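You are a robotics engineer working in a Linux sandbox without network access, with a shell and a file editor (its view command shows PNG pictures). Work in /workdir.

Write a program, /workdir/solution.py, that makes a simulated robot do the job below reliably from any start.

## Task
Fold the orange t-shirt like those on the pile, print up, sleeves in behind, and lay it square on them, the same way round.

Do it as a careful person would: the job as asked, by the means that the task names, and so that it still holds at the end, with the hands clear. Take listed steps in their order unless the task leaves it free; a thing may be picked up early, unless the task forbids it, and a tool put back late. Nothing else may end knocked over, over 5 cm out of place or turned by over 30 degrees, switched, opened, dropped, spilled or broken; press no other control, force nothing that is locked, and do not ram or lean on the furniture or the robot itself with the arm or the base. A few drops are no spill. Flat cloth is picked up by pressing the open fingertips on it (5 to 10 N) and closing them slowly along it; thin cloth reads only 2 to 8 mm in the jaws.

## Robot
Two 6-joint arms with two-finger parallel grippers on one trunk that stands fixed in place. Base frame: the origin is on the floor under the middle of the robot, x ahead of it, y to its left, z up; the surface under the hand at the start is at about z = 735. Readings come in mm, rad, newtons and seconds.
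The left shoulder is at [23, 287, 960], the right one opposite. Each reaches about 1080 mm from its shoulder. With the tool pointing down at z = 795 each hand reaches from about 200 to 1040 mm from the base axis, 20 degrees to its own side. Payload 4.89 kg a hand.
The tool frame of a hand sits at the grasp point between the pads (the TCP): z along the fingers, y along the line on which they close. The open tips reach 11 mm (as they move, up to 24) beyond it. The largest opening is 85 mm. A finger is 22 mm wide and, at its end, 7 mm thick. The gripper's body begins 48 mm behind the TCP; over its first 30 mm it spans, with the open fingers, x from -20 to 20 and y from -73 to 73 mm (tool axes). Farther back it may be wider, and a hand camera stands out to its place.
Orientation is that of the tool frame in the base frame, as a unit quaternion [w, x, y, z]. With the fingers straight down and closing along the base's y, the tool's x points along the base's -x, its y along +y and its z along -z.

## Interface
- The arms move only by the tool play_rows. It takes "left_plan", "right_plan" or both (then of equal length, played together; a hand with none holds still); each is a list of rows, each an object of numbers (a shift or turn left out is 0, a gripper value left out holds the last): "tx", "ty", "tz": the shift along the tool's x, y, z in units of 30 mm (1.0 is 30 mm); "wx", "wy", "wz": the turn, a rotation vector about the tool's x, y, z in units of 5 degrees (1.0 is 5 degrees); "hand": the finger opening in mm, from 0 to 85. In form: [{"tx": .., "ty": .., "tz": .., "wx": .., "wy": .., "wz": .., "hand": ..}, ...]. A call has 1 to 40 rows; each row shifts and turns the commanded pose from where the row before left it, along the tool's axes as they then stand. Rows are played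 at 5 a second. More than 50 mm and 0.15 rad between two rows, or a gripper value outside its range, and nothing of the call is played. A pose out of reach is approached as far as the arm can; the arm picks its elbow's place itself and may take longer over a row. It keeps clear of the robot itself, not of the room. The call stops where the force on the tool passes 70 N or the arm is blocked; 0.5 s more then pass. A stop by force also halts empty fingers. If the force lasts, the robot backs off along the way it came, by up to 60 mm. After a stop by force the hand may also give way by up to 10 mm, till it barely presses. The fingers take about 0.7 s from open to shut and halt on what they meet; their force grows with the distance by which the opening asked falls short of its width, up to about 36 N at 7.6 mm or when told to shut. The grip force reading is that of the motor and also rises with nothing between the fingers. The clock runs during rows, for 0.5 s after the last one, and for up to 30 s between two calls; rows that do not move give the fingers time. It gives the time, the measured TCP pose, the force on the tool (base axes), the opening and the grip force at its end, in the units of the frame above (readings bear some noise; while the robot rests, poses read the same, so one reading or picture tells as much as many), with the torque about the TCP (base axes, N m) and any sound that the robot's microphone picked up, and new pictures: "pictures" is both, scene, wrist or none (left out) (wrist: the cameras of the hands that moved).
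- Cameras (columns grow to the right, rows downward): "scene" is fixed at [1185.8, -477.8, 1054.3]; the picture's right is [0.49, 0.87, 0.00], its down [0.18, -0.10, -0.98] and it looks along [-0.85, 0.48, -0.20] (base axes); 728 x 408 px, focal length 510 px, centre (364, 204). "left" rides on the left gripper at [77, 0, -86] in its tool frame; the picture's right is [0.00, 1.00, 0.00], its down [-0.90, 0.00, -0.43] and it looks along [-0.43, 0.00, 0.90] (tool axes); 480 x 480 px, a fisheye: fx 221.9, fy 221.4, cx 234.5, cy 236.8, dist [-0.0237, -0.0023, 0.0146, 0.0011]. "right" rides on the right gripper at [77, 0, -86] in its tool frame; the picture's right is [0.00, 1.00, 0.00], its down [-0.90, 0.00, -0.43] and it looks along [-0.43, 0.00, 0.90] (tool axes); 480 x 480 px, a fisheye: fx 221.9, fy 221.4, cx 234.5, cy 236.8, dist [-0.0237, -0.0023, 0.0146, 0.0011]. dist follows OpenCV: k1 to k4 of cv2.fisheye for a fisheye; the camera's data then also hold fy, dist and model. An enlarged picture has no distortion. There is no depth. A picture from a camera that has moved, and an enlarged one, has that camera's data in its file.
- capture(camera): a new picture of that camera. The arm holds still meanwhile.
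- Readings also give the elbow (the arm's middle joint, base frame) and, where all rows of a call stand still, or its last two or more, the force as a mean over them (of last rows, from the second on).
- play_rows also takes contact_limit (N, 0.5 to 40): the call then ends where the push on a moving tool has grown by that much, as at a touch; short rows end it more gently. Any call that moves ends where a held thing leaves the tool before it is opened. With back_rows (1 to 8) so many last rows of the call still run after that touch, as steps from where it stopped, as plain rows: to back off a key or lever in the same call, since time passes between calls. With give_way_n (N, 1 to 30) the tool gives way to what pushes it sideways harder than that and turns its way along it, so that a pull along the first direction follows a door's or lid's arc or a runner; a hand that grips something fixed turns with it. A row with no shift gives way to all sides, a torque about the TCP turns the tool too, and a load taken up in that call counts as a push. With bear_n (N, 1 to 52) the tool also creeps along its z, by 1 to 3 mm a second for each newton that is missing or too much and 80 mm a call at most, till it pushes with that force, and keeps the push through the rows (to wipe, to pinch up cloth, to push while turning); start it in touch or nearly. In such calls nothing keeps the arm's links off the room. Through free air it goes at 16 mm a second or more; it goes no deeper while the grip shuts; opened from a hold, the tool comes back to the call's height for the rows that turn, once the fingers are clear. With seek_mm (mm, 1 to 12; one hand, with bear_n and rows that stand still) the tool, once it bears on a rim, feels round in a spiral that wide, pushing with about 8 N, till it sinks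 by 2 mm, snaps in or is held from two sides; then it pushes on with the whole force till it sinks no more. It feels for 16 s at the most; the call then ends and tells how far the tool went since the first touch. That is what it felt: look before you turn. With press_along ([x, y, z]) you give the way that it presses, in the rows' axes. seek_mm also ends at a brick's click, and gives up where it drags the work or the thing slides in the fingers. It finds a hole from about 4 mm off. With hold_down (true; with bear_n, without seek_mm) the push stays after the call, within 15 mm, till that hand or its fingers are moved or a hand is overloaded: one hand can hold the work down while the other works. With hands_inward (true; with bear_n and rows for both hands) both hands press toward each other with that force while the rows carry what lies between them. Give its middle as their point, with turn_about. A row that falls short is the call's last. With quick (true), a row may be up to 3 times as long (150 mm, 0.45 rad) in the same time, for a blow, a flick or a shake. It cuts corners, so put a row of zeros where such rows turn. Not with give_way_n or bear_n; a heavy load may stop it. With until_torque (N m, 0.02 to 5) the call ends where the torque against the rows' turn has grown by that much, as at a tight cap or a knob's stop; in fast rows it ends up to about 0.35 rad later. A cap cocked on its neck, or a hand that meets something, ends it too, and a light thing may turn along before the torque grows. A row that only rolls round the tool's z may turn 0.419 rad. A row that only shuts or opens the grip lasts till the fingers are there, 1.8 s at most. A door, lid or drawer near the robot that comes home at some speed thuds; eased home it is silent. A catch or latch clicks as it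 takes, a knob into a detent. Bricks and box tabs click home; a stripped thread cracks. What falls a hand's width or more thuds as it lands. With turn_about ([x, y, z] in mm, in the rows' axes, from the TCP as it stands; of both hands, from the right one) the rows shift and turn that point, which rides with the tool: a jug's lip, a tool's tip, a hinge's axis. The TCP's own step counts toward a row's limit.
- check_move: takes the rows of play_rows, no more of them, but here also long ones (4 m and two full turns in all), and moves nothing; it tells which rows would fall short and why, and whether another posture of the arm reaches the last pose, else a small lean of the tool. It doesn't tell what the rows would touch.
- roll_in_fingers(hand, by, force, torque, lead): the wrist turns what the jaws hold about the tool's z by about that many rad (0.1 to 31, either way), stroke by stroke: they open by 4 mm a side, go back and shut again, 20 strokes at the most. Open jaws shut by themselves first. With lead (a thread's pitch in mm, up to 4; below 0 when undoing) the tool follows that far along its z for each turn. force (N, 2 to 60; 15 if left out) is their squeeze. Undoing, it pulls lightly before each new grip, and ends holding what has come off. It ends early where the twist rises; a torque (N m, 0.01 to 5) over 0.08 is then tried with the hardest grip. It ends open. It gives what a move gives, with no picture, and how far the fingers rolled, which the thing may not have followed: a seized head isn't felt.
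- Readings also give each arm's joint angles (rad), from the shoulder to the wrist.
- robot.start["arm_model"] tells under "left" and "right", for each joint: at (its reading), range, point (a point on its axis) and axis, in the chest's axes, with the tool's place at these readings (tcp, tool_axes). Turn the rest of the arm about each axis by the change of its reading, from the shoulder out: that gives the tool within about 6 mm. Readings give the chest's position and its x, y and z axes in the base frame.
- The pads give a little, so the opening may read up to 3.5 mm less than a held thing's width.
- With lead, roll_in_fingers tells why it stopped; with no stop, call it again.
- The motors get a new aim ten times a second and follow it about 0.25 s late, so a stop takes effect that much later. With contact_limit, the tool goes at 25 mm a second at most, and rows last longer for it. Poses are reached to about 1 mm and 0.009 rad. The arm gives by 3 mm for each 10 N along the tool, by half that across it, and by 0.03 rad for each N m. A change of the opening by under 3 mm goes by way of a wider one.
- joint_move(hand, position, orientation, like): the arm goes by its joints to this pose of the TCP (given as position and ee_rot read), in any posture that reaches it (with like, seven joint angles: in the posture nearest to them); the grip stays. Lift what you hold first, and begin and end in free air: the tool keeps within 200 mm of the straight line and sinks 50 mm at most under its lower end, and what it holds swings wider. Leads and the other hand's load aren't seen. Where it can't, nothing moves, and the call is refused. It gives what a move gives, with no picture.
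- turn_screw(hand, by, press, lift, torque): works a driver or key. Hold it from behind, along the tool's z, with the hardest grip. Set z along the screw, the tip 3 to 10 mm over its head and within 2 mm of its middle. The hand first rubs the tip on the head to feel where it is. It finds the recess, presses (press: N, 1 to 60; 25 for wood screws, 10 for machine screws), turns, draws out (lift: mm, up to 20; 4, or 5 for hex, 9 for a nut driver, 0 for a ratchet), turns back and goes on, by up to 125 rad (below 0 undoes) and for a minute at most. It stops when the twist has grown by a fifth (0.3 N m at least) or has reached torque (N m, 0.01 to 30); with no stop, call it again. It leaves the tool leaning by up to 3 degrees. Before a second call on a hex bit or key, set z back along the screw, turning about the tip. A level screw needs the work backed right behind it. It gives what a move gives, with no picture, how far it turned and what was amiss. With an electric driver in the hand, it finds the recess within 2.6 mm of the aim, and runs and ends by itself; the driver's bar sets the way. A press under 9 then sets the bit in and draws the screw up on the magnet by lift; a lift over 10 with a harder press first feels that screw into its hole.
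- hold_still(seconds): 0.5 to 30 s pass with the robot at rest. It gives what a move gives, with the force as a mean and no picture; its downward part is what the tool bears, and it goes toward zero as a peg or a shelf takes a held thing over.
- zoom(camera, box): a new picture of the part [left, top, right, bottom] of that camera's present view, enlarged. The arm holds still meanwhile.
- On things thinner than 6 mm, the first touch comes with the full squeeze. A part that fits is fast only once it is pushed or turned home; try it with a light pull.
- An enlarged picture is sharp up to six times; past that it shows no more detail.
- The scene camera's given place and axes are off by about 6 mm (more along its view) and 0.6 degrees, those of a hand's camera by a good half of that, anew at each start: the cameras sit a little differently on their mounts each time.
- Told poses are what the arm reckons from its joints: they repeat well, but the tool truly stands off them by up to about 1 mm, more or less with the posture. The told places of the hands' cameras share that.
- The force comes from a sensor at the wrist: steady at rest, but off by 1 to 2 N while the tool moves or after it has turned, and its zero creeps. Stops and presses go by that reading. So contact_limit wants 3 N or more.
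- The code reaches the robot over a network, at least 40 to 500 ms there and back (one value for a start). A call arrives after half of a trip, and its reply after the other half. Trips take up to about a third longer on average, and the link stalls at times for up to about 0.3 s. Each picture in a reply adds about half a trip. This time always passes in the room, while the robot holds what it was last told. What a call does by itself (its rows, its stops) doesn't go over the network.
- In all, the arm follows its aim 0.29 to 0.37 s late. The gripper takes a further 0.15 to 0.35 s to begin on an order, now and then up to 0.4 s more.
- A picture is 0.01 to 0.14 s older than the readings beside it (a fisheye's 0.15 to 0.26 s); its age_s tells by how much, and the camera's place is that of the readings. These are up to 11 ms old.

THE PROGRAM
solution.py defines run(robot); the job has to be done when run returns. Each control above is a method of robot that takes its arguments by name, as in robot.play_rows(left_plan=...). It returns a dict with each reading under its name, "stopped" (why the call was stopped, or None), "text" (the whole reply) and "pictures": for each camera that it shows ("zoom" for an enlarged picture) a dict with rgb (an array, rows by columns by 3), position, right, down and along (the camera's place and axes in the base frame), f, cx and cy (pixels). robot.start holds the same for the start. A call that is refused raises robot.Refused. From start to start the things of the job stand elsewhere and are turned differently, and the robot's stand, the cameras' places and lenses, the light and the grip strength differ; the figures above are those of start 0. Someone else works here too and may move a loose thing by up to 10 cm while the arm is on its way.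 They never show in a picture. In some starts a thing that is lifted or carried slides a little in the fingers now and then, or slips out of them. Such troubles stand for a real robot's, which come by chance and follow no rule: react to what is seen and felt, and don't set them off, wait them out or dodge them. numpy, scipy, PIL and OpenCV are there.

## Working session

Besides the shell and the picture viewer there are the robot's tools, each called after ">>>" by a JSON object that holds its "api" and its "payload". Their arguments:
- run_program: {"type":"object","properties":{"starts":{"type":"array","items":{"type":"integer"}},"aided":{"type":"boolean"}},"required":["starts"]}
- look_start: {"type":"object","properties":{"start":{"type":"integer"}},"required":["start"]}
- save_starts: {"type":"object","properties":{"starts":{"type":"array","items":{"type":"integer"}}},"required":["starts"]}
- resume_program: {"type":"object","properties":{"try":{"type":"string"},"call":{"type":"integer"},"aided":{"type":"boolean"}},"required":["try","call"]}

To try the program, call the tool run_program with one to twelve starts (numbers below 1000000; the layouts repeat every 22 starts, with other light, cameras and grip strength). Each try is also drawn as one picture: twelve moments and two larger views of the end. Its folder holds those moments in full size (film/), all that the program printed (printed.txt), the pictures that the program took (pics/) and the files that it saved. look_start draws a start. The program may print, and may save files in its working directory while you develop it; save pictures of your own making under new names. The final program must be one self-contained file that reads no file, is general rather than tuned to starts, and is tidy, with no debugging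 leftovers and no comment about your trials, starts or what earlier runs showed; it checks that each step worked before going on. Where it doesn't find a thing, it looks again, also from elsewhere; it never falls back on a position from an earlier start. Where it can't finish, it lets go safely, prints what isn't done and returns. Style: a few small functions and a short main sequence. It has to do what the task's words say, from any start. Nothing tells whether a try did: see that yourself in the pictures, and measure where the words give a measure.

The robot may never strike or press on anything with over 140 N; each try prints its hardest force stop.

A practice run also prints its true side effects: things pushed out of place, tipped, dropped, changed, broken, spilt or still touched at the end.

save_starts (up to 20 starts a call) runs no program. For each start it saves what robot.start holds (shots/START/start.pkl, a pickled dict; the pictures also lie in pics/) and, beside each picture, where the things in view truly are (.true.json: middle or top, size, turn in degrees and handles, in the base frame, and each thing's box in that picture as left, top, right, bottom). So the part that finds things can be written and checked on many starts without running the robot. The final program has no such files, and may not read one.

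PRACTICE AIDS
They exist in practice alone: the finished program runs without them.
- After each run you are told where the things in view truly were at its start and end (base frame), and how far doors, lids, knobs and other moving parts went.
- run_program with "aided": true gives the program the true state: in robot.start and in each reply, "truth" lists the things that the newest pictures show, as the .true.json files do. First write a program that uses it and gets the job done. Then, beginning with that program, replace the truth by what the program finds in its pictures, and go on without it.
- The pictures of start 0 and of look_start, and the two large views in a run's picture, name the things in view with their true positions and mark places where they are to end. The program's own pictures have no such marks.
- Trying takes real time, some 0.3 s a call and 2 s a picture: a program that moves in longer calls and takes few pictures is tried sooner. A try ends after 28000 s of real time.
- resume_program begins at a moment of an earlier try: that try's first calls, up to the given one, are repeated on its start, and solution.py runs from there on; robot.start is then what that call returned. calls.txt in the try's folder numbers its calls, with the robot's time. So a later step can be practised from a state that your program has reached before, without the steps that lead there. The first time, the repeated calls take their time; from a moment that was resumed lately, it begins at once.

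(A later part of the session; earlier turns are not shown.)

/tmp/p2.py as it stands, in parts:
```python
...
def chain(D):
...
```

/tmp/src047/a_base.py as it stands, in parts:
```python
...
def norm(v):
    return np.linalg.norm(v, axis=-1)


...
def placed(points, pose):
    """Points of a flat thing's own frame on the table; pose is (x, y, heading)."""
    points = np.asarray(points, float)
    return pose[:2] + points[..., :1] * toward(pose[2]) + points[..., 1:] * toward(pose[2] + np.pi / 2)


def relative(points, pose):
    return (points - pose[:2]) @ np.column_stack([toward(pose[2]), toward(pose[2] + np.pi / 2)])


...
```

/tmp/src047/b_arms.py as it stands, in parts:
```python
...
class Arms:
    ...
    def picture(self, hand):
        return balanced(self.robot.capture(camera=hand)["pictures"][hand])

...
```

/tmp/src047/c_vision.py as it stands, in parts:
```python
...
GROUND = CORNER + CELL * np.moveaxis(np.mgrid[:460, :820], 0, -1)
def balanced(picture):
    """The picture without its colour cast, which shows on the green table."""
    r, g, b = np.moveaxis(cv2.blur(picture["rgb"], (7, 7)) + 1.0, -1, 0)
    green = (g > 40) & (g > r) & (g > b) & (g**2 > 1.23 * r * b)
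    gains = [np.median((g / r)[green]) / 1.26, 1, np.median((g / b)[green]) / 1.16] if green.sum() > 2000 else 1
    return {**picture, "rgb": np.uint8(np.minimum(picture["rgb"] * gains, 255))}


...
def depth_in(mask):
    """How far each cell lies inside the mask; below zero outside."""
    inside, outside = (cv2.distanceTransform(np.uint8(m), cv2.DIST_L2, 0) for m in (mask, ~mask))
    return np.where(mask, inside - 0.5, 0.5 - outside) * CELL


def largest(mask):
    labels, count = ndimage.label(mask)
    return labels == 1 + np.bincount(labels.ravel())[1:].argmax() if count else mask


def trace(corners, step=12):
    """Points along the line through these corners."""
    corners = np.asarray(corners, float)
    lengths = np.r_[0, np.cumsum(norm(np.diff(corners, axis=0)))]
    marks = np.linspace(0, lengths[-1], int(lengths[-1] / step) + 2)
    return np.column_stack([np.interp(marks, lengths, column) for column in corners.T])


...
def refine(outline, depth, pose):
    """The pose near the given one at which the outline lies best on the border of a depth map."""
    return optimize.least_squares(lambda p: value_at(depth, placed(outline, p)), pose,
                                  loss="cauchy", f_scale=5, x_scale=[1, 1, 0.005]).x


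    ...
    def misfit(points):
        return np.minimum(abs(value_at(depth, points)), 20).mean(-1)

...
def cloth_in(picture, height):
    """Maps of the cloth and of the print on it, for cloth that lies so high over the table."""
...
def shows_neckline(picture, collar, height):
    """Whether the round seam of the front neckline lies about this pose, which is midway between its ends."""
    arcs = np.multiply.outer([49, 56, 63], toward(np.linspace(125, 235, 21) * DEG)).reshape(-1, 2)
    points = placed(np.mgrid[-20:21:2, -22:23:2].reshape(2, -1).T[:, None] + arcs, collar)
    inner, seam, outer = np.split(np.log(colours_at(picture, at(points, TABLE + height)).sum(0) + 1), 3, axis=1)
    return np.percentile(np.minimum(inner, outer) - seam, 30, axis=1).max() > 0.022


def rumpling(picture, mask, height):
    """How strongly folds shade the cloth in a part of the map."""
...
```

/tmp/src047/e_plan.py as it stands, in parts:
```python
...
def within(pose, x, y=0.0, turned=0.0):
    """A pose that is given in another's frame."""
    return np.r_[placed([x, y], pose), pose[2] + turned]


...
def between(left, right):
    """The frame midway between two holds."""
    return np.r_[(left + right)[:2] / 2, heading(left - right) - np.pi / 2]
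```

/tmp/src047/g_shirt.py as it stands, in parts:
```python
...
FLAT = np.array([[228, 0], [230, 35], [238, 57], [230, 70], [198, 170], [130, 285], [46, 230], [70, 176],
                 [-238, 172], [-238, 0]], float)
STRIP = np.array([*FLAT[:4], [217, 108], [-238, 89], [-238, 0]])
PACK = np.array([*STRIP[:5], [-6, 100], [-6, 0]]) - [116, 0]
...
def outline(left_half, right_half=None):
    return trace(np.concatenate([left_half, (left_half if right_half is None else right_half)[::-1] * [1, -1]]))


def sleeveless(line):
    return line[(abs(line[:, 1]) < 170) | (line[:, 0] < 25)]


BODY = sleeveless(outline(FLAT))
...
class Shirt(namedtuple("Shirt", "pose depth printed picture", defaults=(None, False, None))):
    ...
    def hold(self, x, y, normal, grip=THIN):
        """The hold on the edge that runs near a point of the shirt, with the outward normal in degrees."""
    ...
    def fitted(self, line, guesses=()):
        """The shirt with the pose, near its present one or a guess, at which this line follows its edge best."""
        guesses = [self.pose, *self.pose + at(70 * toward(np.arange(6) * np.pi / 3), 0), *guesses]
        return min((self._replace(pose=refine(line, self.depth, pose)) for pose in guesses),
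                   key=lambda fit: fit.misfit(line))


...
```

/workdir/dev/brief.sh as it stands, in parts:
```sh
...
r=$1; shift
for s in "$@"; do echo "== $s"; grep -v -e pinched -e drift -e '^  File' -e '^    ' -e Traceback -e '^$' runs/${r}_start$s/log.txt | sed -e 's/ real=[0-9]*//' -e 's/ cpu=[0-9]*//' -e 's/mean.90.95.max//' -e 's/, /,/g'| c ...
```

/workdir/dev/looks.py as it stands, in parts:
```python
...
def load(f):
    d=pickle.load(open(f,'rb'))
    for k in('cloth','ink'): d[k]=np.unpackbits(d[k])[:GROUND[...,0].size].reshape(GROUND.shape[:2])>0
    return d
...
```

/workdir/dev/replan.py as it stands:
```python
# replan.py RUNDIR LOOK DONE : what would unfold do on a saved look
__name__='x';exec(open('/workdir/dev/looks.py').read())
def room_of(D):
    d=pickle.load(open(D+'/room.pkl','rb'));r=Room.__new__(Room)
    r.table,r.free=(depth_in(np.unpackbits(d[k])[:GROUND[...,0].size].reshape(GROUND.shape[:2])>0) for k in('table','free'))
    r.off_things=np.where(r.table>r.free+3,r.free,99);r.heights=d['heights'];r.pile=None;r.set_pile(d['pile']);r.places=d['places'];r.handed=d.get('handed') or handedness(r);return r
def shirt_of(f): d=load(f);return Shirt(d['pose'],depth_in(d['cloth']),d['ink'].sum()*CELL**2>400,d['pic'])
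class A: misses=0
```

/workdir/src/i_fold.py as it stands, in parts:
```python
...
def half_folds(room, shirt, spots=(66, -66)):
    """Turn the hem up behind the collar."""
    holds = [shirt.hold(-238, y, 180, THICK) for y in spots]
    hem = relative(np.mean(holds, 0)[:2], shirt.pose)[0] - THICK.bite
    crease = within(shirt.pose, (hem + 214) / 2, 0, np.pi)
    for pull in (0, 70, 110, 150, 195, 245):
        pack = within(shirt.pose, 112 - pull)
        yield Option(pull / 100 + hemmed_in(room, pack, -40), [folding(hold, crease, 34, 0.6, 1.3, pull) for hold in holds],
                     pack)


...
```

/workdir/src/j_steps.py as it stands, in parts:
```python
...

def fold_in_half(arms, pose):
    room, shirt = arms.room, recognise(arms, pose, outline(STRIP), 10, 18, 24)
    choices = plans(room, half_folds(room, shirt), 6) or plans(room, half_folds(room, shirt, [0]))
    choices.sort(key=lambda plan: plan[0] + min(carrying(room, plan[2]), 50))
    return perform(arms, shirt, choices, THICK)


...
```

```bash
cd /workdir; python3 /tmp/p2.py 047 231:0 231:1 233 234 238:0 239; grep -h -A3 "  deliver t=" runs/047*/log.txt | grep -v "^--" | cut -c1-170; grep FINAL runs/047*/log.txt | cut -c6-200
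```

```text
  deliver t=614 cpu=83 cost=5.2 to [651, -234, -51] l[846, 102] tilt [0, 41] r[813, -44] tilt [28, 38]
   drift [-4 12]
   drift [-6  4]
   pinched [6.4, 3.8]
  deliver t=601 cpu=260 cost=8.9 to [698, 23, -35] l[693, 92] tilt [0, 29] r[648, -51] tilt [15, 32]
   pinched [6.8, 4.8]
pile [476, -275, 9]
look0650 real=3182 area=48 ink=0 (0.28, 771.0)
  deliver t=650 cpu=262 cost=7.4 to [476, -275, 9] r[675, 133] tilt [0, 30] l[590, 9] tilt [40, 55]
   drift [-4 -6]
   pinched [6.5, 6.8]
   reach x [146, -77]
  deliver t=510 cpu=174 cost=0.7 to [513, -27, -49] r[678, 150] tilt [15, 42] l[820, 199] tilt [15, 42]
   pinched [4.3, 7.8]
   reach x [180, -77]
  SETBACK in check : the shirt sticks out over the pile
  deliver t=494 cpu=90 cost=2.6 to [465, 192, 16] r[652, 328] tilt [15, 43] l[798, 360] tilt [15, 26]
   drift [10  0]
   pinched [5.5, 4.8]
   reach x [154, -77]
  deliver t=329 cpu=174 cost=10.2 to [538, -401, -37] l[741, -46] tilt [0, 45] r[761, -195] tilt [28, 42]
   pinched [7.6, 7.6]
   reach x [131, -77]
  SETBACK in check : the print is not in the middle
  deliver t=712 cpu=202 cost=3.6 to [538, -401, -37] l[706, -76] tilt [15, 44] r[848, -123] tilt [15, 19]
   pinched [2.7, 7.1]
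   reach x [150, 77]
  SETBACK in check : the print is not in the middle
  deliver t=287 cpu=167 cost=32.2 to [777, 4, -34] l[793, 31] tilt [15, 32] r[837, -112] tilt [0, 29]
   drift [-6  6]
   pinched [7.1, 7.1]
pile [829, -371, 5]
  deliver t=331 cpu=173 cost=20.5 to [829, -371, 5] r[744, 107] tilt [0, 44] l[665, -20] tilt [40, 57]
   drift [8 4]
   drift [  0 -10]
   pinched [6.7, 6.7]
  deliver t=676 cpu=205 cost=32.8 to [730, 99, -72] l[778, 66] tilt [0, 29] r[815, -79] tilt [15, 31]
   pinched [7.1, 6.7]
pile [829, -370, 5]
look0720 real=3374 area=50 ink=0 (0.29, 782.0)
  deliver t=721 cpu=208 cost=18.9 to [829, -370, 5] r[769, 198] tilt [15, 46] l[628, 148] tilt [40, 57]
   drift [10  4]
   pinched [6.3, 5.2]
   reach x [85, -77]
  deliver t=386 cpu=167 cost=1.2 to [467, -138, -58] l[804, -12] tilt [0, 41] r[659, -52] tilt [15, 43]
   drift [12  8]
   drift [10  4]
   pinched [5.9, 6.8]
  deliver t=476 cpu=175 cost=0.8 to [566, -183, -75] l[811, 85] tilt [0, 41] r[693, -7] tilt [15, 30]
   pinched [6.1, 6.1]
   reach x [168, 77]
  SETBACK in check : the collar is not in the middle
  deliver t=359 cpu=108 cost=3.6 to [555, -110, -50] r[883, 32] tilt [15, 43] l[901, 182] tilt [15, 58]
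   pinched [3.2, 7.5]
   reach x [147, 77]
  SETBACK in check : the print is not in the middle
  deliver t=724 cpu=129 cost=3.3 to [555, -110, -51] r[886, 25] tilt [15, 43] l[908, 173] tilt [15, 57]
   drift [4 8]
   pinched [7.2, 6.8]
   reach x [159, 77]
  deliver t=301 cpu=75 cost=7.4 to [615, -384, -57] l[773, -35] tilt [0, 43] r[816, -179] tilt [28, 39]
   pinched [4.8, 5.7]
   reach x [121, -77]
  SETBACK in check : the shirt sticks out over the pile
  deliver t=383 cpu=186 cost=13.1 to [769, 60, -72] l[771, 57] tilt [0, 29] r[803, -89] tilt [15, 31]
   pinched [6.8, 5.9]
pile [841, -331, 21]
look0434 real=2521 area=47 ink=0 (0.28, 778.0)
  deliver t=434 cpu=188 cost=5.7 to [841, -331, 21] r[823, 148] tilt [15, 44] l[678, 110] tilt [40, 55]
   drift [2 8]
   pinched [4.0, 4.7]
   reach x [138, -77]
  deliver t=761 cpu=209 cost=2.7 to [841, -330, 21] r[814, -68] tilt [0, 42] l[804, 82] tilt [28, 49]
   pinched [6.5, 6.5]
   reach x [143, -77]
OKAY
047_start223/log.txt:FINAL h [91, 96, 45] [98, -57, 49] s [51, -71, 58] [37, 119, 64] n [127, 2, 30] box [-108, -99, 46] [117, -110, 41] [114, 121, 62] [-110, 94, 52] top 83.0
047_start224/log.txt:FINAL h [89, 54, 47] [86, -63, 44] s [19, -44, 48] [25, 65, 58] n [128, -6, 36] box [-110, 89, 62] [-114, -92, 60] [114, -108, 35] [123, 90, 54] top 76.0
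047_start226/log.txt:FINAL h [94, 80, 49] [105, -51, 54] s [87, -34, 56] [31, 89, 52] n [125, 13, 35] box [-119, 101, 63] [-105, -89, 58] [120, -99, 50] [106, 132, 57] top 76.0
047_start228/log.txt:FINAL h [101, 46, 50] [107, -50, 50] s [52, -43, 59] [52, 74, 52] n [122, -4, 43] box [-110, 90, 57] [-113, -89, 57] [118, -105, 55] [104, 100, 45] top 75.0
047_start231/log.txt:FINAL h [85, 68, 47] [83, -99, 41] s [38, -69, 51] [41, 78, 53] n [124, 18, 42] box [-121, 96, 67] [-114, -101, 53] [128, -81, 54] [95, 127, 47] top 75.0
047_start231/log.txt:FINAL h [107, 112, 22] [68, -57, 56] s [37, -6, 46] [124, 46, 39] n [130, -61, 36] box [-128, -82, 64] [99, -141, 28] [140, 116, 57] [-95, 96, 62] top 81.0
047_start232/log.txt:FINAL h [73, 28, 54] [72, -57, 48] s [29, -25, 58] [18, 50, 51] n [112, 1, 43] box [-126, 88, 67] [-116, -98, 52] [110, -98, 50] [96, 104, 52] top 77.0
047_start232/log.txt:FINAL h [89, 59, 44] [74, -77, 45] s [38, -81, 59] [74, -10, 54] n [129, 11, 31] box [-116, 83, 64] [-115, -99, 68] [118, -102, 43] [109, 129, 43] top 80.0
047_start233/log.txt:FINAL h [103, 69, 48] [93, -53, 50] s [89, -21, 49] [33, 90, 57] n [124, 42, 35] box [-104, -101, 66] [132, -80, 50] [108, 133, 49] [-115, 93, 60] top 75.0
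047_start234/log.txt:FINAL h [100, 19, 51] [96, -57, 52] s [50, -82, 59] [24, 27, 50] n [115, -41, 46] box [-127, -86, 61] [84, -130, 33] [127, 60, 55] [-110, 94, 56] top 74.0
047_start238/log.txt:FINAL h [102, 121, 29] [101, -44, 52] s [36, -44, 51] [28, 96, 57] n [126, 25, 31] box [-108, 110, 55] [-103, -99, 55] [127, -77, 56] [94, 148, 39] top 78.0
047_start238/log.txt:FINAL h [113, 49, 56] [102, -42, 51] s [49, -40, 50] [13, 74, 53] n [121, 20, 43] box [-109, -79, 73] [122, -86, 69] [105, 118, 43] [-117, 89, 57] top 78.0
047_start239/log.txt:FINAL h [80, 84, 46] [79, -91, 46] s [80, -71, 58] [41, 87, 62] n [122, 34, 33] box [-101, -99, 58] [126, -103, 43] [104, 131, 49] [-121, 86, 72] top 78.0
047_start241/log.txt:FINAL h [98, 40, 50] [101, -72, 48] s [35, -71, 52] [67, 23, 56] n [120, -7, 43] box [-115, 91, 61] [-118, -95, 58] [115, -109, 53] [101, 117, 53] top 76.0
047_start241/log.txt:FINAL h [94, 66, 50] [81, -109, 38] s [80, -39, 48] [70, 52, 55] n [125, 15, 40] box [-118, 97, 62] [-114, -99, 61] [123, -93, 59] [104, 122, 39] top 74.0
```

View /workdir/v/a.png

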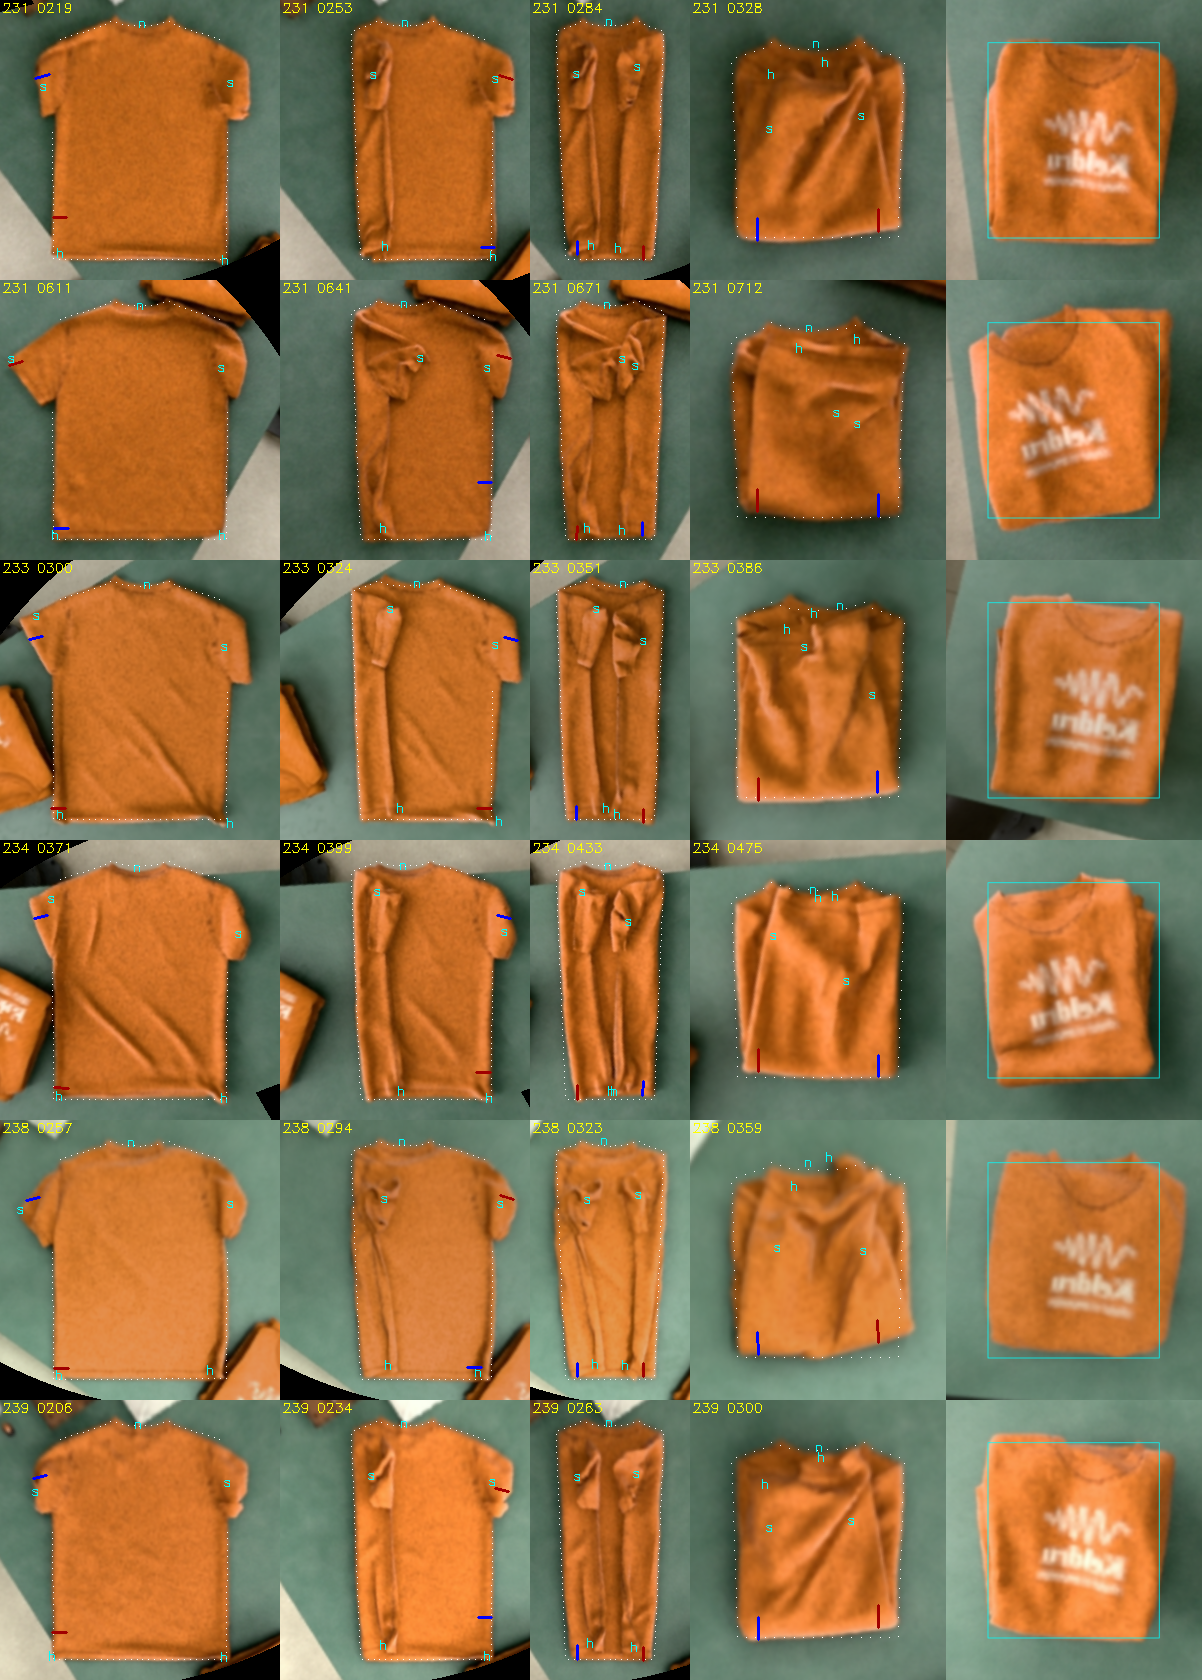

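```bash
cd /workdir; for d in runs/046* runs/047*; do grep -A5 "  fold_in_half t=" $d/log.txt | grep -v "^--\|^pile\|^look\|  fit" | tr '\n' ' ' | sed 's/fold_in_half/\n/g; s/cpu=[0-9]* //g; s/  */ /g' | sed "s/^/${d:14} /" | grep t=; done
```

```text
198  t=348 cost=2.3 to [884, -90, 8] r[643, -192] tilt [0, 16] l[623, -61] tilt [15, 40] pinched [3.5, 3.2] deliver t=388 cost=10.0 to [583, -415, -55] l[799, -24] tilt [0, 44] r[819, -172] tilt [28, 39] 
201  t=305 cost=2.5 to [884, 10, -19] l[670, 153] tilt [0, 36] r[625, 29] tilt [15, 28] pinched [3.6, 4.1] deliver t=341 cost=5.2 to [649, -224, -48] l[835, 104] tilt [0, 41] r[782, -36] tilt [28, 37] 
203  t=641 cost=5.2 to [764, 89, 107] l[793, -242] tilt [28, 43] r[920, -205] tilt [0, 16] drift [ -4 -10] drift [ 0 -10] pinched [3.2, 2.8] 
205  t=329 cost=2.4 to [891, 111, -10] l[653, 220] tilt [0, 16] r[630, 90] tilt [15, 40] pinched [3.6, 4.3] deliver t=368 cost=5.6 to [730, 190, 90] r[803, 54] tilt [0, 29] l[828, 202] tilt [15, 31] 
208  t=508 cost=6.0 to [820, 269, 89] l[880, 9] tilt [15, 43] r[749, 17] tilt [40, 44] drift [-8 -2] pinched [3.1, 3.1] 
209  t=263 cost=3.7 to [778, -193, -99] r[884, 41] tilt [15, 43] l[755, 72] tilt [28, 40] pinched [4.0, 3.5] deliver t=299 cost=3.2 to [538, -401, -36] r[875, -123] tilt [0, 11] l[725, -108] tilt [28, 48] 
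209  t=610 cost=2.3 to [890, -71, 11] r[653, -186] tilt [0, 16] l[628, -56] tilt [15, 40] pinched [3.2, 2.9] deliver t=646 cost=9.1 to [537, -401, -37] l[795, -20] tilt [0, 31] r[824, -168] tilt [28, 53] 
210  t=416 cost=2.4 to [886, 17, 10] r[636, -92] tilt [0, 32] l[629, 41] tilt [15, 28] pinched [3.3, 4.3] deliver t=457 cost=25.1 to [790, -30, -42] l[794, 68] tilt [0, 29] r[819, -80] tilt [15, 32] 
213  t=294 cost=3.2 to [689, 84, 179] r[945, 14] tilt [40, 51] l[949, 146] tilt [15, 24] pinched [2.4, 4.1] deliver t=329 cost=2.6 to [790, -214, -17] r[779, 10] tilt [0, 41] l[777, 160] tilt [15, 43] 
217  t=240 cost=2.6 to [842, -118, -14] r[623, -129] tilt [0, 16] l[654, -1] tilt [15, 32] drift [ 0 12] pinched [3.7, 2.8] 
217  t=1182 cost=2.5 to [835, -116, -12] r[618, -138] tilt [0, 4] l[641, -8] tilt [15, 32] drift [-2 10] SETBACK in pinch : the fingers caught no cloth [0.0, 4.4] Traceback (most recent call last): File "solution.py", line 1384, in run 
219  t=238 cost=2.4 to [888, 12, 13] r[656, -110] tilt [0, 36] l[630, 19] tilt [15, 28] pinched [5.2, 3.6] deliver t=273 cost=11.7 to [750, 30, -72] l[795, 57] tilt [0, 29] r[833, -88] tilt [15, 39] 
223  t=576 cost=2.6 to [905, 17, -12] l[670, 132] tilt [0, 36] r[653, 1] tilt [15, 28] drift [-6 8] pinched [2.9, 3.2] 
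224  t=549 cost=0.7 to [758, -6, -17] l[465, 154] tilt [0, 4] r[426, 28] tilt [15, 24] pinched [3.5, 3.5] deliver t=601 cost=8.9 to [698, 23, -35] l[693, 92] tilt [0, 29] r[648, -51] tilt [15, 32] 
226  t=469 cost=2.4 to [721, 261, 109] l[888, -28] tilt [15, 43] r[763, -69] tilt [28, 40] drift [ 0 -8] pinched [3.7, 2.8] 
228  t=448 cost=2.5 to [705, 426, 102] r[706, 94] tilt [15, 44] l[835, 118] tilt [15, 24] pinched [3.6, 4.1] deliver t=494 cost=2.6 to [465, 192, 16] r[652, 328] tilt [15, 43] l[798, 360] tilt [15, 26] 
231  t=285 cost=2.2 to [833, -103, 6] r[627, -190] tilt [0, 16] l[624, -57] tilt [15, 28] pinched [3.1, 2.7] deliver t=329 cost=10.2 to [538, -401, -37] l[741, -46] tilt [0, 45] r[761, -195] tilt [28, 42] 
231  t=671 cost=3.1 to [748, -178, -106] r[879, 49] tilt [15, 37] l[750, 77] tilt [28, 44] pinched [4.0, 4.4] deliver t=712 cost=3.6 to [538, -401, -37] l[706, -76] tilt [15, 44] r[848, -123] tilt [15, 19] 
232  t=248 cost=2.3 to [886, -12, 17] r[663, -148] tilt [0, 36] l[627, -21] tilt [15, 28] drift [-6 4] pinched [3.1, 3.1] 
232  t=636 cost=2.3 to [880, 14, 14] r[650, -111] tilt [0, 32] l[621, 18] tilt [15, 28] drift [ 8 -2] pinched [3.1, 4.0] 
233  t=351 cost=4.4 to [707, 53, 103] l[702, -209] tilt [15, 43] r[832, -184] tilt [15, 22] drift [12 2] pinched [2.4, 4.1] 
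233  t=746 cost=4.4 to [719, 18, 103] l[705, -212] tilt [15, 37] r[832, -174] tilt [15, 4] drift [8 0] pinched [3.2, 3.2] Traceback (most recent call last): 
234  t=433 cost=4.1 to [703, 105, 129] l[910, -42] tilt [28, 43] r[813, -132] tilt [28, 51] drift [-4 -8] pinched [3.2, 2.9] 
238  t=323 cost=3.3 to [969, 87, -11] r[644, 81] tilt [0, 44] l[668, 210] tilt [15, 38] drift [ 2 -8] pinched [3.2, 3.5] 
238  t=682 cost=3.3 to [976, 80, -12] l[677, 211] tilt [0, 36] r[648, 82] tilt [15, 44] drift [ 2 -10] pinched [2.8, 3.2] 
239  t=264 cost=3.1 to [871, -77, 12] r[673, -187] tilt [15, 16] l[649, -57] tilt [28, 44] drift [-4 8] pinched [3.3, 2.1] 
241  t=341 cost=2.5 to [857, 6, 13] r[664, -106] tilt [0, 22] l[636, 23] tilt [15, 28] pinched [4.7, 3.7] deliver t=383 cost=13.1 to [769, 60, -72] l[771, 57] tilt [0, 29] r[803, -89] tilt [15, 31] 
241  t=728 cost=3.7 to [717, -4, -179] r[969, -64] tilt [40, 51] l[974, 68] tilt [40, 44] pinched [2.8, 2.8] deliver t=761 cost=2.7 to [841, -330, 21] r[814, -68] tilt [0, 42] l[804, 82] tilt [28, 49] 
```

```bash
cd /workdir; cat /tmp/p1.py; python3 /tmp/p1.py 047 deliver 300 380 6; cp v/a.png v/b.png
```

```text
__name__='x';exec(open('/workdir/dev/looks.py').read())
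import re
ims=[]
for d in sorted(glob.glob(f'/workdir/runs/{sys.argv[1]}_start*')):
    for t in re.findall(sys.argv[2]+r' t=(\d+)',open(d+'/log.txt').read()):
        f=min(glob.glob(d+'/look*.pkl'),key=lambda f:abs(int(f[-8:-4])-int(t)))
        ims.append(tile(f,int(sys.argv[3]),int(sys.argv[4])))
grid(ims,int(sys.argv[5]))
```

View /workdir/v/b.png

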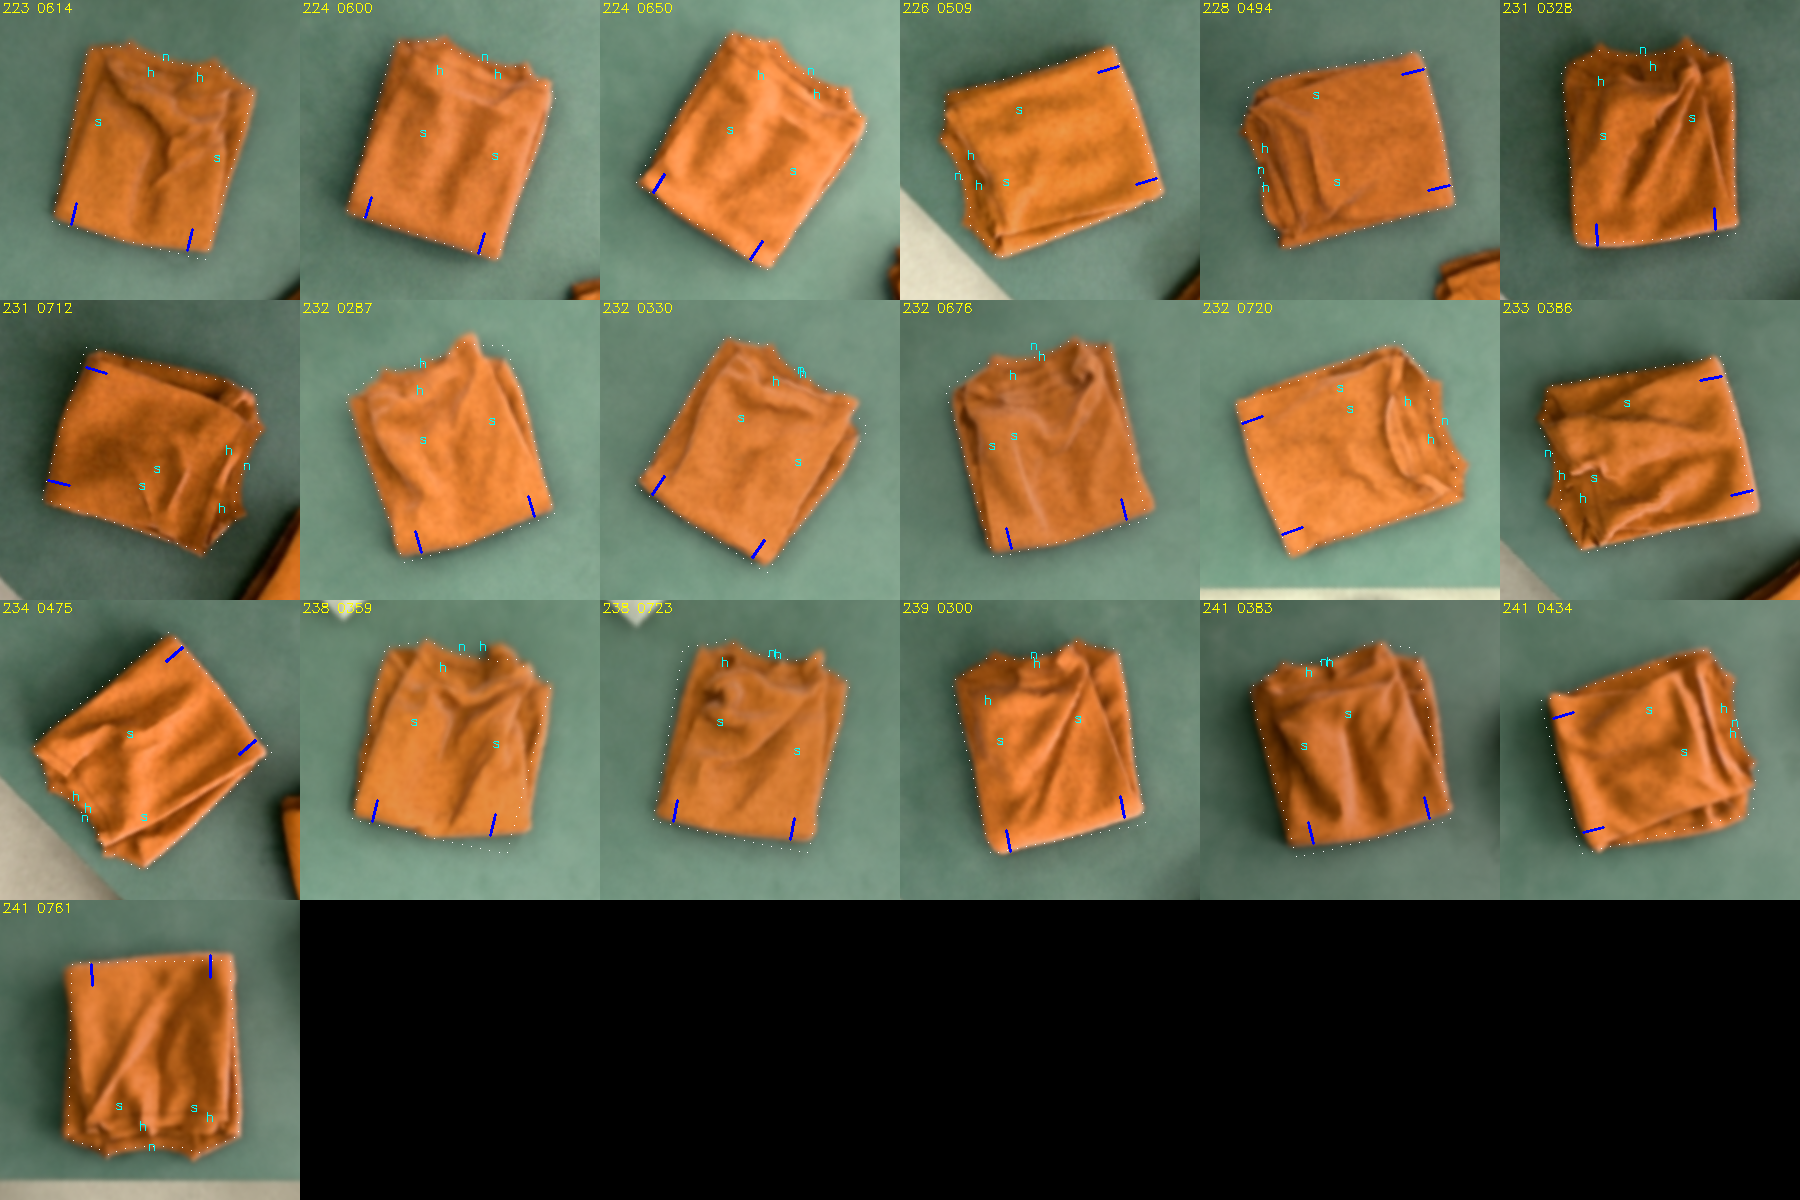

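```bash
cd /workdir; cat > /tmp/t20.py <<'E'
import sys;sys.argv=sys.argv[:1]
exec(open('/tmp/p2.py').read())
for D in sorted(glob.glob('/workdir/runs/04[567]_start*')):
    log=open(D+'/log.txt').read()
    fin=re.findall(r'FINAL.*n \[(.*?)\] box (.*) top',log)
    for (c,top),(n,box) in zip(chain(D),fin):
        fs=[f for m,f in c if m=='deliver']
        if not fs: continue
        f=fs[-1];d=load(f)
        if len(d.get('ways',{}))!=2: continue
        s=shirt_of(f).fitted(outline(PACK))
        W=sorted(d['ways'].items(),key=lambda w:-relative(w[1][0,:2],s.pose)[1])
        H=[w[0,:3] for h,w in W]
        fr=between(*H);nk=np.array(d['truth']['neck'][:2])
        seg=log[log.index(f[-12:-4]):];seg=seg[:seg.index('pinched')+24]
        n=np.array(eval(n));box=np.array(eval(box.replace('] [','],[')))
        top_=box[box[:,0]>0];bot=box[box[:,0]<0]
        print(D[-3:],len(fs),'neck in pack',relative(nk,s.pose).round(),'in holds',-relative(nk,fr).round()[1],'-> final',n[:2],'collar end',np.sort(top_[:,1]),'fold end',np.sort(bot[:,1]),'x',bot[np.argsort(bot[:,1]),0],top_[np.argsort(top_[:,1]),0],re.findall(r'([lr])\[.*?tilt (\[.*?\])',seg),re.findall(r'drift (.*)',seg),re.findall(r'pinched (.*)',seg))
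E
python3 /tmp/t20.py | sed "s/'//g; s/  */ /g"; head -30 runs/047_start239/calls.txt
```

```text
183 2 neck in pack [119. 8.] in holds 42.0 -> final [122 25] collar end [-70 114] fold end [-100 73] x [ -88 -137] [126 87] [(l, [0, 42]), (r, [28, 48])] [] [[6.3, 5.9]]
184 1 neck in pack [99. 13.] in holds -18.0 -> final [115 -15] collar end [-102 130] fold end [-89 97] x [-116 -109] [110 98] [(r, [15, 42]), (l, [15, 10])] [] [[6.4, 6.8]]
186 1 neck in pack [116. 6.] in holds 8.0 -> final [121 23] collar end [-78 118] fold end [-95 86] x [-105 -118] [126 83] [(r, [15, 42]), (l, [15, 56])] [] [[6.5, 7.5]]
187 1 neck in pack [102. 9.] in holds -3.0 -> final [114 -22] collar end [-121 91] fold end [-102 93] x [-119 -104] [102 102] [(l, [0, 50]), (r, [28, 69])] [] [[6.7, 7.1]]
188 1 neck in pack [103. -24.] in holds 33.0 -> final [95 29] collar end [-96 113] fold end [-92 86] x [-103 -120] [89 92] [(l, [0, 57]), (r, [28, 52])] [[ 4 14]] [[7.6, 5.2]]
191 2 neck in pack [115. 9.] in holds 6.0 -> final [122 4] collar end [-86 93] fold end [-103 84] x [-108 -113] [111 98] [(l, [0, 48]), (r, [28, 48])] [] [[6.4, 6.8]]
198 1 neck in pack [114. -2.] in holds 3.0 -> final [116 10] collar end [-101 105] fold end [-94 92] x [-119 -118] [110 107] [(l, [0, 44]), (r, [28, 39])] [] [[7.7, 9.6]]
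201 1 neck in pack [115. 9.] in holds -16.0 -> final [118 -13] collar end [-112 118] fold end [-94 102] x [-120 -109] [107 105] [(l, [0, 41]), (r, [28, 37])] [] [[7.1, 6.9]]
203 1 neck in pack [126. -5.] in holds 5.0 -> final [134 7] collar end [-110 118] fold end [-102 87] x [-110 -113] [130 116] [(l, [15, 43]), (r, [28, 57])] [[ 2 10], [-4 14]] [[4.8, 6.0]]
205 2 neck in pack [110. -1.] in holds 9.0 -> final [121 5] collar end [-96 116] fold end [-95 75] x [-109 -125] [119 103] [(l, [0, 41]), (r, [28, 48])] [[8 0]] [[6.0, 5.5]]
208 2 neck in pack [111. 16.] in holds 5.0 -> final [121 12] collar end [-67 108] fold end [-106 87] x [ -95 -122] [130 94] [(r, [28, 48]), (l, [15, 19])] [] [[6.5, 6.1]]
209 1 neck in pack [111. 10.] in holds 10.0 -> final [120 12] collar end [-91 129] fold end [-104 92] x [-114 -118] [125 89] [(r, [0, 11]), (l, [28, 48])] [] [[6.4, 5.1]]
209 1 neck in pack [117. -21.] in holds 14.0 -> final [120 -10] collar end [-135 87] fold end [-94 109] x [-130 -109] [ 98 113] [(l, [0, 31]), (r, [28, 53])] [] [[5.6, 6.4]]
210 2 neck in pack [105. -29.] in holds 28.0 -> final [94 17] collar end [-113 120] fold end [-92 105] x [-121 -105] [96 98] [(r, [0, 45]), (l, [40, 57])] [] [[7.3, 5.6]]
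213 1 neck in pack [118. 3.] in holds 3.0 -> final [131 7] collar end [-95 125] fold end [-96 98] x [-103 -110] [129 113] [(r, [0, 41]), (l, [15, 43])] [] [[6.1, 4.1]]
217 1 neck in pack [114. 20.] in holds -8.0 -> final [136 -32] collar end [-114 123] fold end [-98 92] x [-107 -102] [133 122] [(l, [15, 45]), (r, [15, 50])] [] [[6.9, 2.3]]
219 2 neck in pack [108. 8.] in holds -1.0 -> final [119 3] collar end [-111 114] fold end [-95 88] x [-118 -119] [108 100] [(r, [15, 43]), (l, [40, 55])] [[4 6]] [[6.0, 5.2]]
223 1 neck in pack [117. 11.] in holds -6.0 -> final [127 2] collar end [-110 121] fold end [-99 94] x [-108 -110] [117 114] [(l, [0, 41]), (r, [28, 38])] [[-4 12], [-6 4]] [[6.4, 3.8]]
224 2 neck in pack [120. -5.] in holds 2.0 -> final [128 -6] collar end [-108 90] fold end [-92 89] x [-114 -110] [114 123] [(r, [0, 30]), (l, [40, 55])] [[-4 -6]] [[6.5, 6.8]]
226 1 neck in pack [117. -7.] in holds 10.0 -> final [125 13] collar end [-99 132] fold end [-89 101] x [-105 -119] [120 106] [(r, [15, 42]), (l, [15, 42])] [] [[4.3, 7.8]]
228 1 neck in pack [111. 2.] in holds -3.0 -> final [122 -4] collar end [-105 100] fold end [-89 90] x [-113 -110] [118 104] [(r, [15, 43]), (l, [15, 26])] [[10 0]] [[5.5, 4.8]]
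231 1 neck in pack [120. 4.] in holds 12.0 -> final [124 18] collar end [-81 127] fold end [-101 96] x [-114 -121] [128 95] [(l, [0, 45]), (r, [28, 42])] [] [[7.6, 7.6]]
231 1 neck in pack [115. 12.] in holds -21.0 -> final [130 -61] collar end [-141 116] fold end [-82 96] x [-128 -95] [ 99 140] [(l, [15, 44]), (r, [15, 19])] [] [[2.7, 7.1]]
232 2 neck in pack [118. 6.] in holds -2.0 -> final [112 1] collar end [-98 104] fold end [-98 88] x [-116 -126] [110 96] [(r, [0, 44]), (l, [40, 57])] [[8 4], [ 0 -10]] [[6.7, 6.7]]
232 2 neck in pack [121. -7.] in holds 7.0 -> final [129 11] collar end [-102 129] fold end [-99 83] x [-115 -116] [118 109] [(r, [15, 46]), (l, [40, 57])] [[10 4]] [[6.3, 5.2]]
233 1 neck in pack [118. -27.] in holds 40.0 -> final [124 42] collar end [-80 133] fold end [-101 93] x [-104 -115] [132 108] [(l, [0, 41]), (r, [15, 43])] [[12 8], [10 4]] [[5.9, 6.8]]
234 1 neck in pack [114. 7.] in holds -17.0 -> final [115 -41] collar end [-130 60] fold end [-86 94] x [-127 -110] [ 84 127] [(l, [0, 41]), (r, [15, 30])] [] [[6.1, 6.1]]
238 1 neck in pack [122. 13.] in holds 8.0 -> final [126 25] collar end [-77 148] fold end [-99 110] x [-103 -108] [127 94] [(r, [15, 43]), (l, [15, 58])] [] [[3.2, 7.5]]
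238 1 neck in pack [118. -2.] in holds 15.0 -> final [121 20] collar end [-86 118] fold end [-79 89] x [-109 -117] [122 105] [(r, [15, 43]), (l, [15, 57])] [[4 8]] [[7.2, 6.8]]
239 1 neck in pack [115. -1.] in holds 21.0 -> final [122 34] collar end [-103 131] fold end [-99 86] x [-101 -121] [126 104] [(l, [0, 43]), (r, [28, 39])] [] [[4.8, 5.7]]
241 2 neck in pack [109. 8.] in holds -11.0 -> final [120 -7] collar end [-109 117] fold end [-95 91] x [-118 -115] [115 101] [(r, [15, 44]), (l, [40, 55])] [[2 8]] [[4.0, 4.7]]
241 1 neck in pack [113. -3.] in holds 14.0 -> final [125 15] collar end [-93 122] fold end [-99 97] x [-114 -118] [123 104] [(r, [0, 42]), (l, [28, 49])] [] [[6.5, 6.5]]
1 4.1 s play_rows
2 4.3 s capture
3 4.5 s capture
4 7.6 s play_rows
5 7.7 s capture
6 7.9 s capture
7 11.2 s play_rows
8 11.3 s capture
9 11.5 s capture
10 13.6 s play_rows
11 13.7 s capture
12 13.9 s capture
13 17.8 s play_rows
14 18.0 s capture
15 20.9 s play_rows
16 21.0 s capture
17 53.8 s play_rows
18 54.0 s capture
19 55.6 s play_rows
20 57.3 s play_rows
21 59.8 s play_rows
22 68.0 s play_rows
23 69.3 s play_rows
24 70.4 s play_rows
25 73.5 s play_rows
26 73.7 s capture
27 82.0 s play_rows
28 82.1 s capture
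29 84.4 s play_rows
30 86.0 s play_rows
```

```bash
cd /workdir; cat > /tmp/t21.py <<'E'
import sys;sys.argv=sys.argv[:1]
exec(open('/tmp/p2.py').read())
NECK=trace(np.concatenate([FLAT[3::-1],FLAT[1:4]*[1,-1]]),4)
TOP=trace(np.concatenate([STRIP[4::-1],STRIP[1:5]*[1,-1]]),4);TOP=TOP[abs(TOP[:,1])<95]
for D in sorted(glob.glob('/workdir/runs/04[67]_start*')):
    for (c,top) in chain(D):
        F=lambda n:[f for m,f in c if m==n];out=[]
        for f,line in ((F('fold_side')[0],BODY),(F('fold_side')[-1],sleeveless(outline(STRIP,FLAT))),(F('fold_in_half')[-1],outline(STRIP)),(F('deliver')[0],outline(PACK))):
            d=load(f);s=shirt_of(f).fitted(line);nk=np.array(d['truth']['neck'][:2])
            if line[:,0].min()>-200: s=s._replace(pose=within(s.pose,-116))
            y=min((s._replace(pose=refine(TOP,s.depth,within(s.pose,0,dy))) for dy in (-24,-12,0,12,24)),key=lambda q:q.misfit(TOP))
            w=[relative(s.hold(x,110*k,90*k)[:2],s.pose)[1]+27*k for x in (195,) for k in (1,-1)]
            out.append(f"n {relative(nk,s.pose)[1]:4.0f} est {relative(placed([228,0],y.pose),s.pose)[1]:4.0f} m{y.misfit(TOP):.1f}"+(f" w {w[0]:4.0f}{w[1]:5.0f}" if line is not BODY else ''))
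        print(D[-3:],' | '.join(out))
E
python3 /tmp/t21.py
cat > /tmp/t22.py <<'E'
import sys;sys.argv=sys.argv[:1]
exec(open('/tmp/p2.py').read())
for f in sorted(glob.glob('/workdir/runs/04[6-9]_start*/final*.pkl')):
    d=pickle.load(open(f,'rb'));pile=d['pile'];picture=balanced(d['pic'])
    cloth, ink = cloth_in(picture, 55)
    cloth = largest(cloth & (norm(GROUND - pile[:2]) < 300))
    points, marks = relative(GROUND[cloth], pile), relative(GROUND[ink & cloth], pile)
    plain = (abs(relative(GROUND, within(pile, -25))) < 76).all(-1) & (depth_in(ink) < -8)
    t=d['truth'];box=relative(np.array(t['corners'])[:,:2],pile)
    print(f[-17:-4],'cam',relative(picture['position'][:2],pile).round(),'ext',points.min(0).round(),points.max(0).round(),'box',box.min(0).round(),box.max(0).round(),'ink',marks.mean(0).round(),'neck',relative(np.array(t['neck'][:2]),pile).round(),shows_neckline(picture, within(pile, 114), 62),round(rumpling(picture, plain, 62),2),'size',t['size'],'mid',relative(np.array(t.get('middle',t.get('centre',[0,0]))[:2]),pile).round())
print(t)
E
python3 /tmp/t22.py | sed 's/  */ /g'
```

```text
198 n    2 est    6 m2.1 | n   -6 est   -1 m2.2 w  102 -151 | n   -6 est   -2 m2.0 w  102 -101 | n   -2 est    2 m1.1 w  104  -95
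201 n    3 est   -4 m2.0 | n    5 est   -4 m2.1 w  102 -160 | n    8 est    1 m2.0 w  103 -107 | n    9 est    2 m2.3 w  107 -109
203 n    3 est   -1 m1.5 | n   -1 est   -2 m1.6 w  107 -160 | n   -3 est   -6 m1.6 w  105 -110 | n   -5 est   -3 m1.8 w  105 -104
205 n    5 est    6 m1.9 | n   -0 est    0 m1.9 w  101 -154 | n   -0 est    1 m1.8 w  101 -101 | n    4 est    4 m1.4 w  101  -99
208 n   16 est   10 m1.9 | n   16 est   11 m1.8 w  106 -135 | n   16 est   11 m1.6 w  107 -107 | n   14 est    7 m1.8 w  107  -97
209 n    7 est    3 m1.4 | n    6 est    3 m1.3 w  101 -139 | n    8 est    3 m1.4 w  101 -108 | n   10 est    0 m2.5 w  101 -105
209 n   -8 est   -3 m2.3 | n  -25 est  -21 m2.4 w  105 -160 | n  -22 est  -17 m2.2 w  106 -113 | n  -21 est  -15 m1.7 w  107 -107
210 n  -13 est    0 m2.4 | n  -22 est  -23 m2.2 w  105 -160 | n  -19 est  -12 m2.7 w  107 -113 | n  -25 est   14 m2.7 w  105 -105
213 n   15 est   10 m1.5 | n   -0 est   -7 m1.6 w  104 -160 | n   -0 est   -4 m1.3 w  105 -111 | n    3 est    1 m1.4 w  105 -107
217 n    6 est    3 m2.6 | n   16 est    9 m2.5 w  106 -147 | n   20 est   16 m2.5 w  107 -106 | n   20 est   12 m1.8 w  106 -105
219 n   10 est   10 m1.5 | n   -0 est   -2 m1.5 w   97 -140 | n    3 est    2 m2.0 w  101 -106 | n    1 est    9 m3.0 w   94  -89
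223 n    4 est    1 m1.1 | n    4 est   -2 m1.2 w  106 -160 | n    6 est    2 m1.3 w  107 -112 | n   11 est    2 m1.0 w  107 -108
224 n   -3 est    1 m1.2 | n  -10 est   -6 m1.0 w  103 -160 | n   -9 est   -7 m1.2 w  103 -108 | n   -6 est   -6 m1.3 w  103 -101
226 n   -2 est    1 m0.9 | n   -8 est   -3 m0.8 w  108 -160 | n   -7 est   -1 m1.1 w  106 -109 | n   -7 est   -3 m1.2 w  106 -108
228 n   13 est   18 m1.9 | n    5 est   15 m2.0 w  108 -160 | n    4 est   13 m2.0 w  106 -102 | n    2 est    6 m2.0 w  105  -99
231 n   -4 est   -3 m2.1 | n    1 est   -0 m1.8 w  102 -159 | n    3 est    1 m2.1 w  106 -106 | n    4 est    2 m1.7 w  104 -106
231 n    0 est   -7 m2.5 | n    4 est   -5 m3.4 w  102 -136 | n    6 est   -3 m3.1 w  103 -112 | n   12 est    6 m1.9 w  102 -110
232 n   13 est    2 m2.5 | n    3 est    7 m2.6 w  105 -157 | n    5 est   10 m2.8 w  107 -101 | n    1 est    4 m2.8 w  102  -95
232 n    3 est   -5 m1.6 | n  -12 est  -13 m1.9 w  104 -160 | n  -13 est   -9 m2.2 w  105 -104 | n  -13 est  -10 m2.5 w  103 -105
233 n  -14 est   -4 m1.2 | n  -23 est  -14 m1.1 w  107 -160 | n  -25 est  -15 m1.4 w  105 -104 | n  -27 est  -17 m1.4 w  101 -105
234 n    8 est    4 m2.1 | n    4 est    2 m2.3 w  103 -160 | n    5 est    4 m2.1 w  103 -106 | n    7 est    4 m1.4 w  102 -102
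238 n   18 est    9 m1.8 | n    7 est   -3 m1.6 w  103 -160 | n   13 est   -0 m1.5 w  109 -109 | n   13 est    6 m2.8 w  104 -107
238 n    4 est   -1 m1.1 | n    6 est   -1 m1.1 w  100 -157 | n   -3 est   -6 m1.3 w   93 -103 | n   -2 est   -3 m1.8 w   91 -102
239 n    5 est   -2 m1.3 | n    4 est   -4 m1.3 w  105 -155 | n    4 est   -4 m1.1 w  105 -104 | n   -1 est   -3 m1.5 w  100 -105
241 n    9 est    5 m1.1 | n    4 est   -0 m1.2 w  103 -160 | n    7 est    5 m1.4 w  107 -115 | n    8 est    7 m1.7 w  106 -108
241 n    2 est    7 m3.7 | n   -5 est    1 m4.0 w  108 -160 | n   -4 est   99 m2.9 w  109 -117 | n   -3 est   -5 m1.0 w  108 -111Traceback (most recent call last):
  File "/tmp/t22.py", line 10, in <module>
    print(f[-17:-4],'cam',relative(picture['position'][:2],pile).round(),'ext',points.min(0).round(),points.max(0).round(),'box',box.min(0).round(),box.max(0).round(),'ink',marks.mean(0).round(),'neck',relative(np.array(t['neck'][:2]),pile).round(),shows_neckline(picture, within(pile, 114), 62),round(rumpling(picture, plain, 62),2),'size',t['size'],'mid',relative(np.array(t.get('middle',t.get('centre',[0,0]))[:2]),pile).round())
                                                                                                                                                                                                                                                                                                                                                     ~^^^^^^^^
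KeyError: 'size'
```

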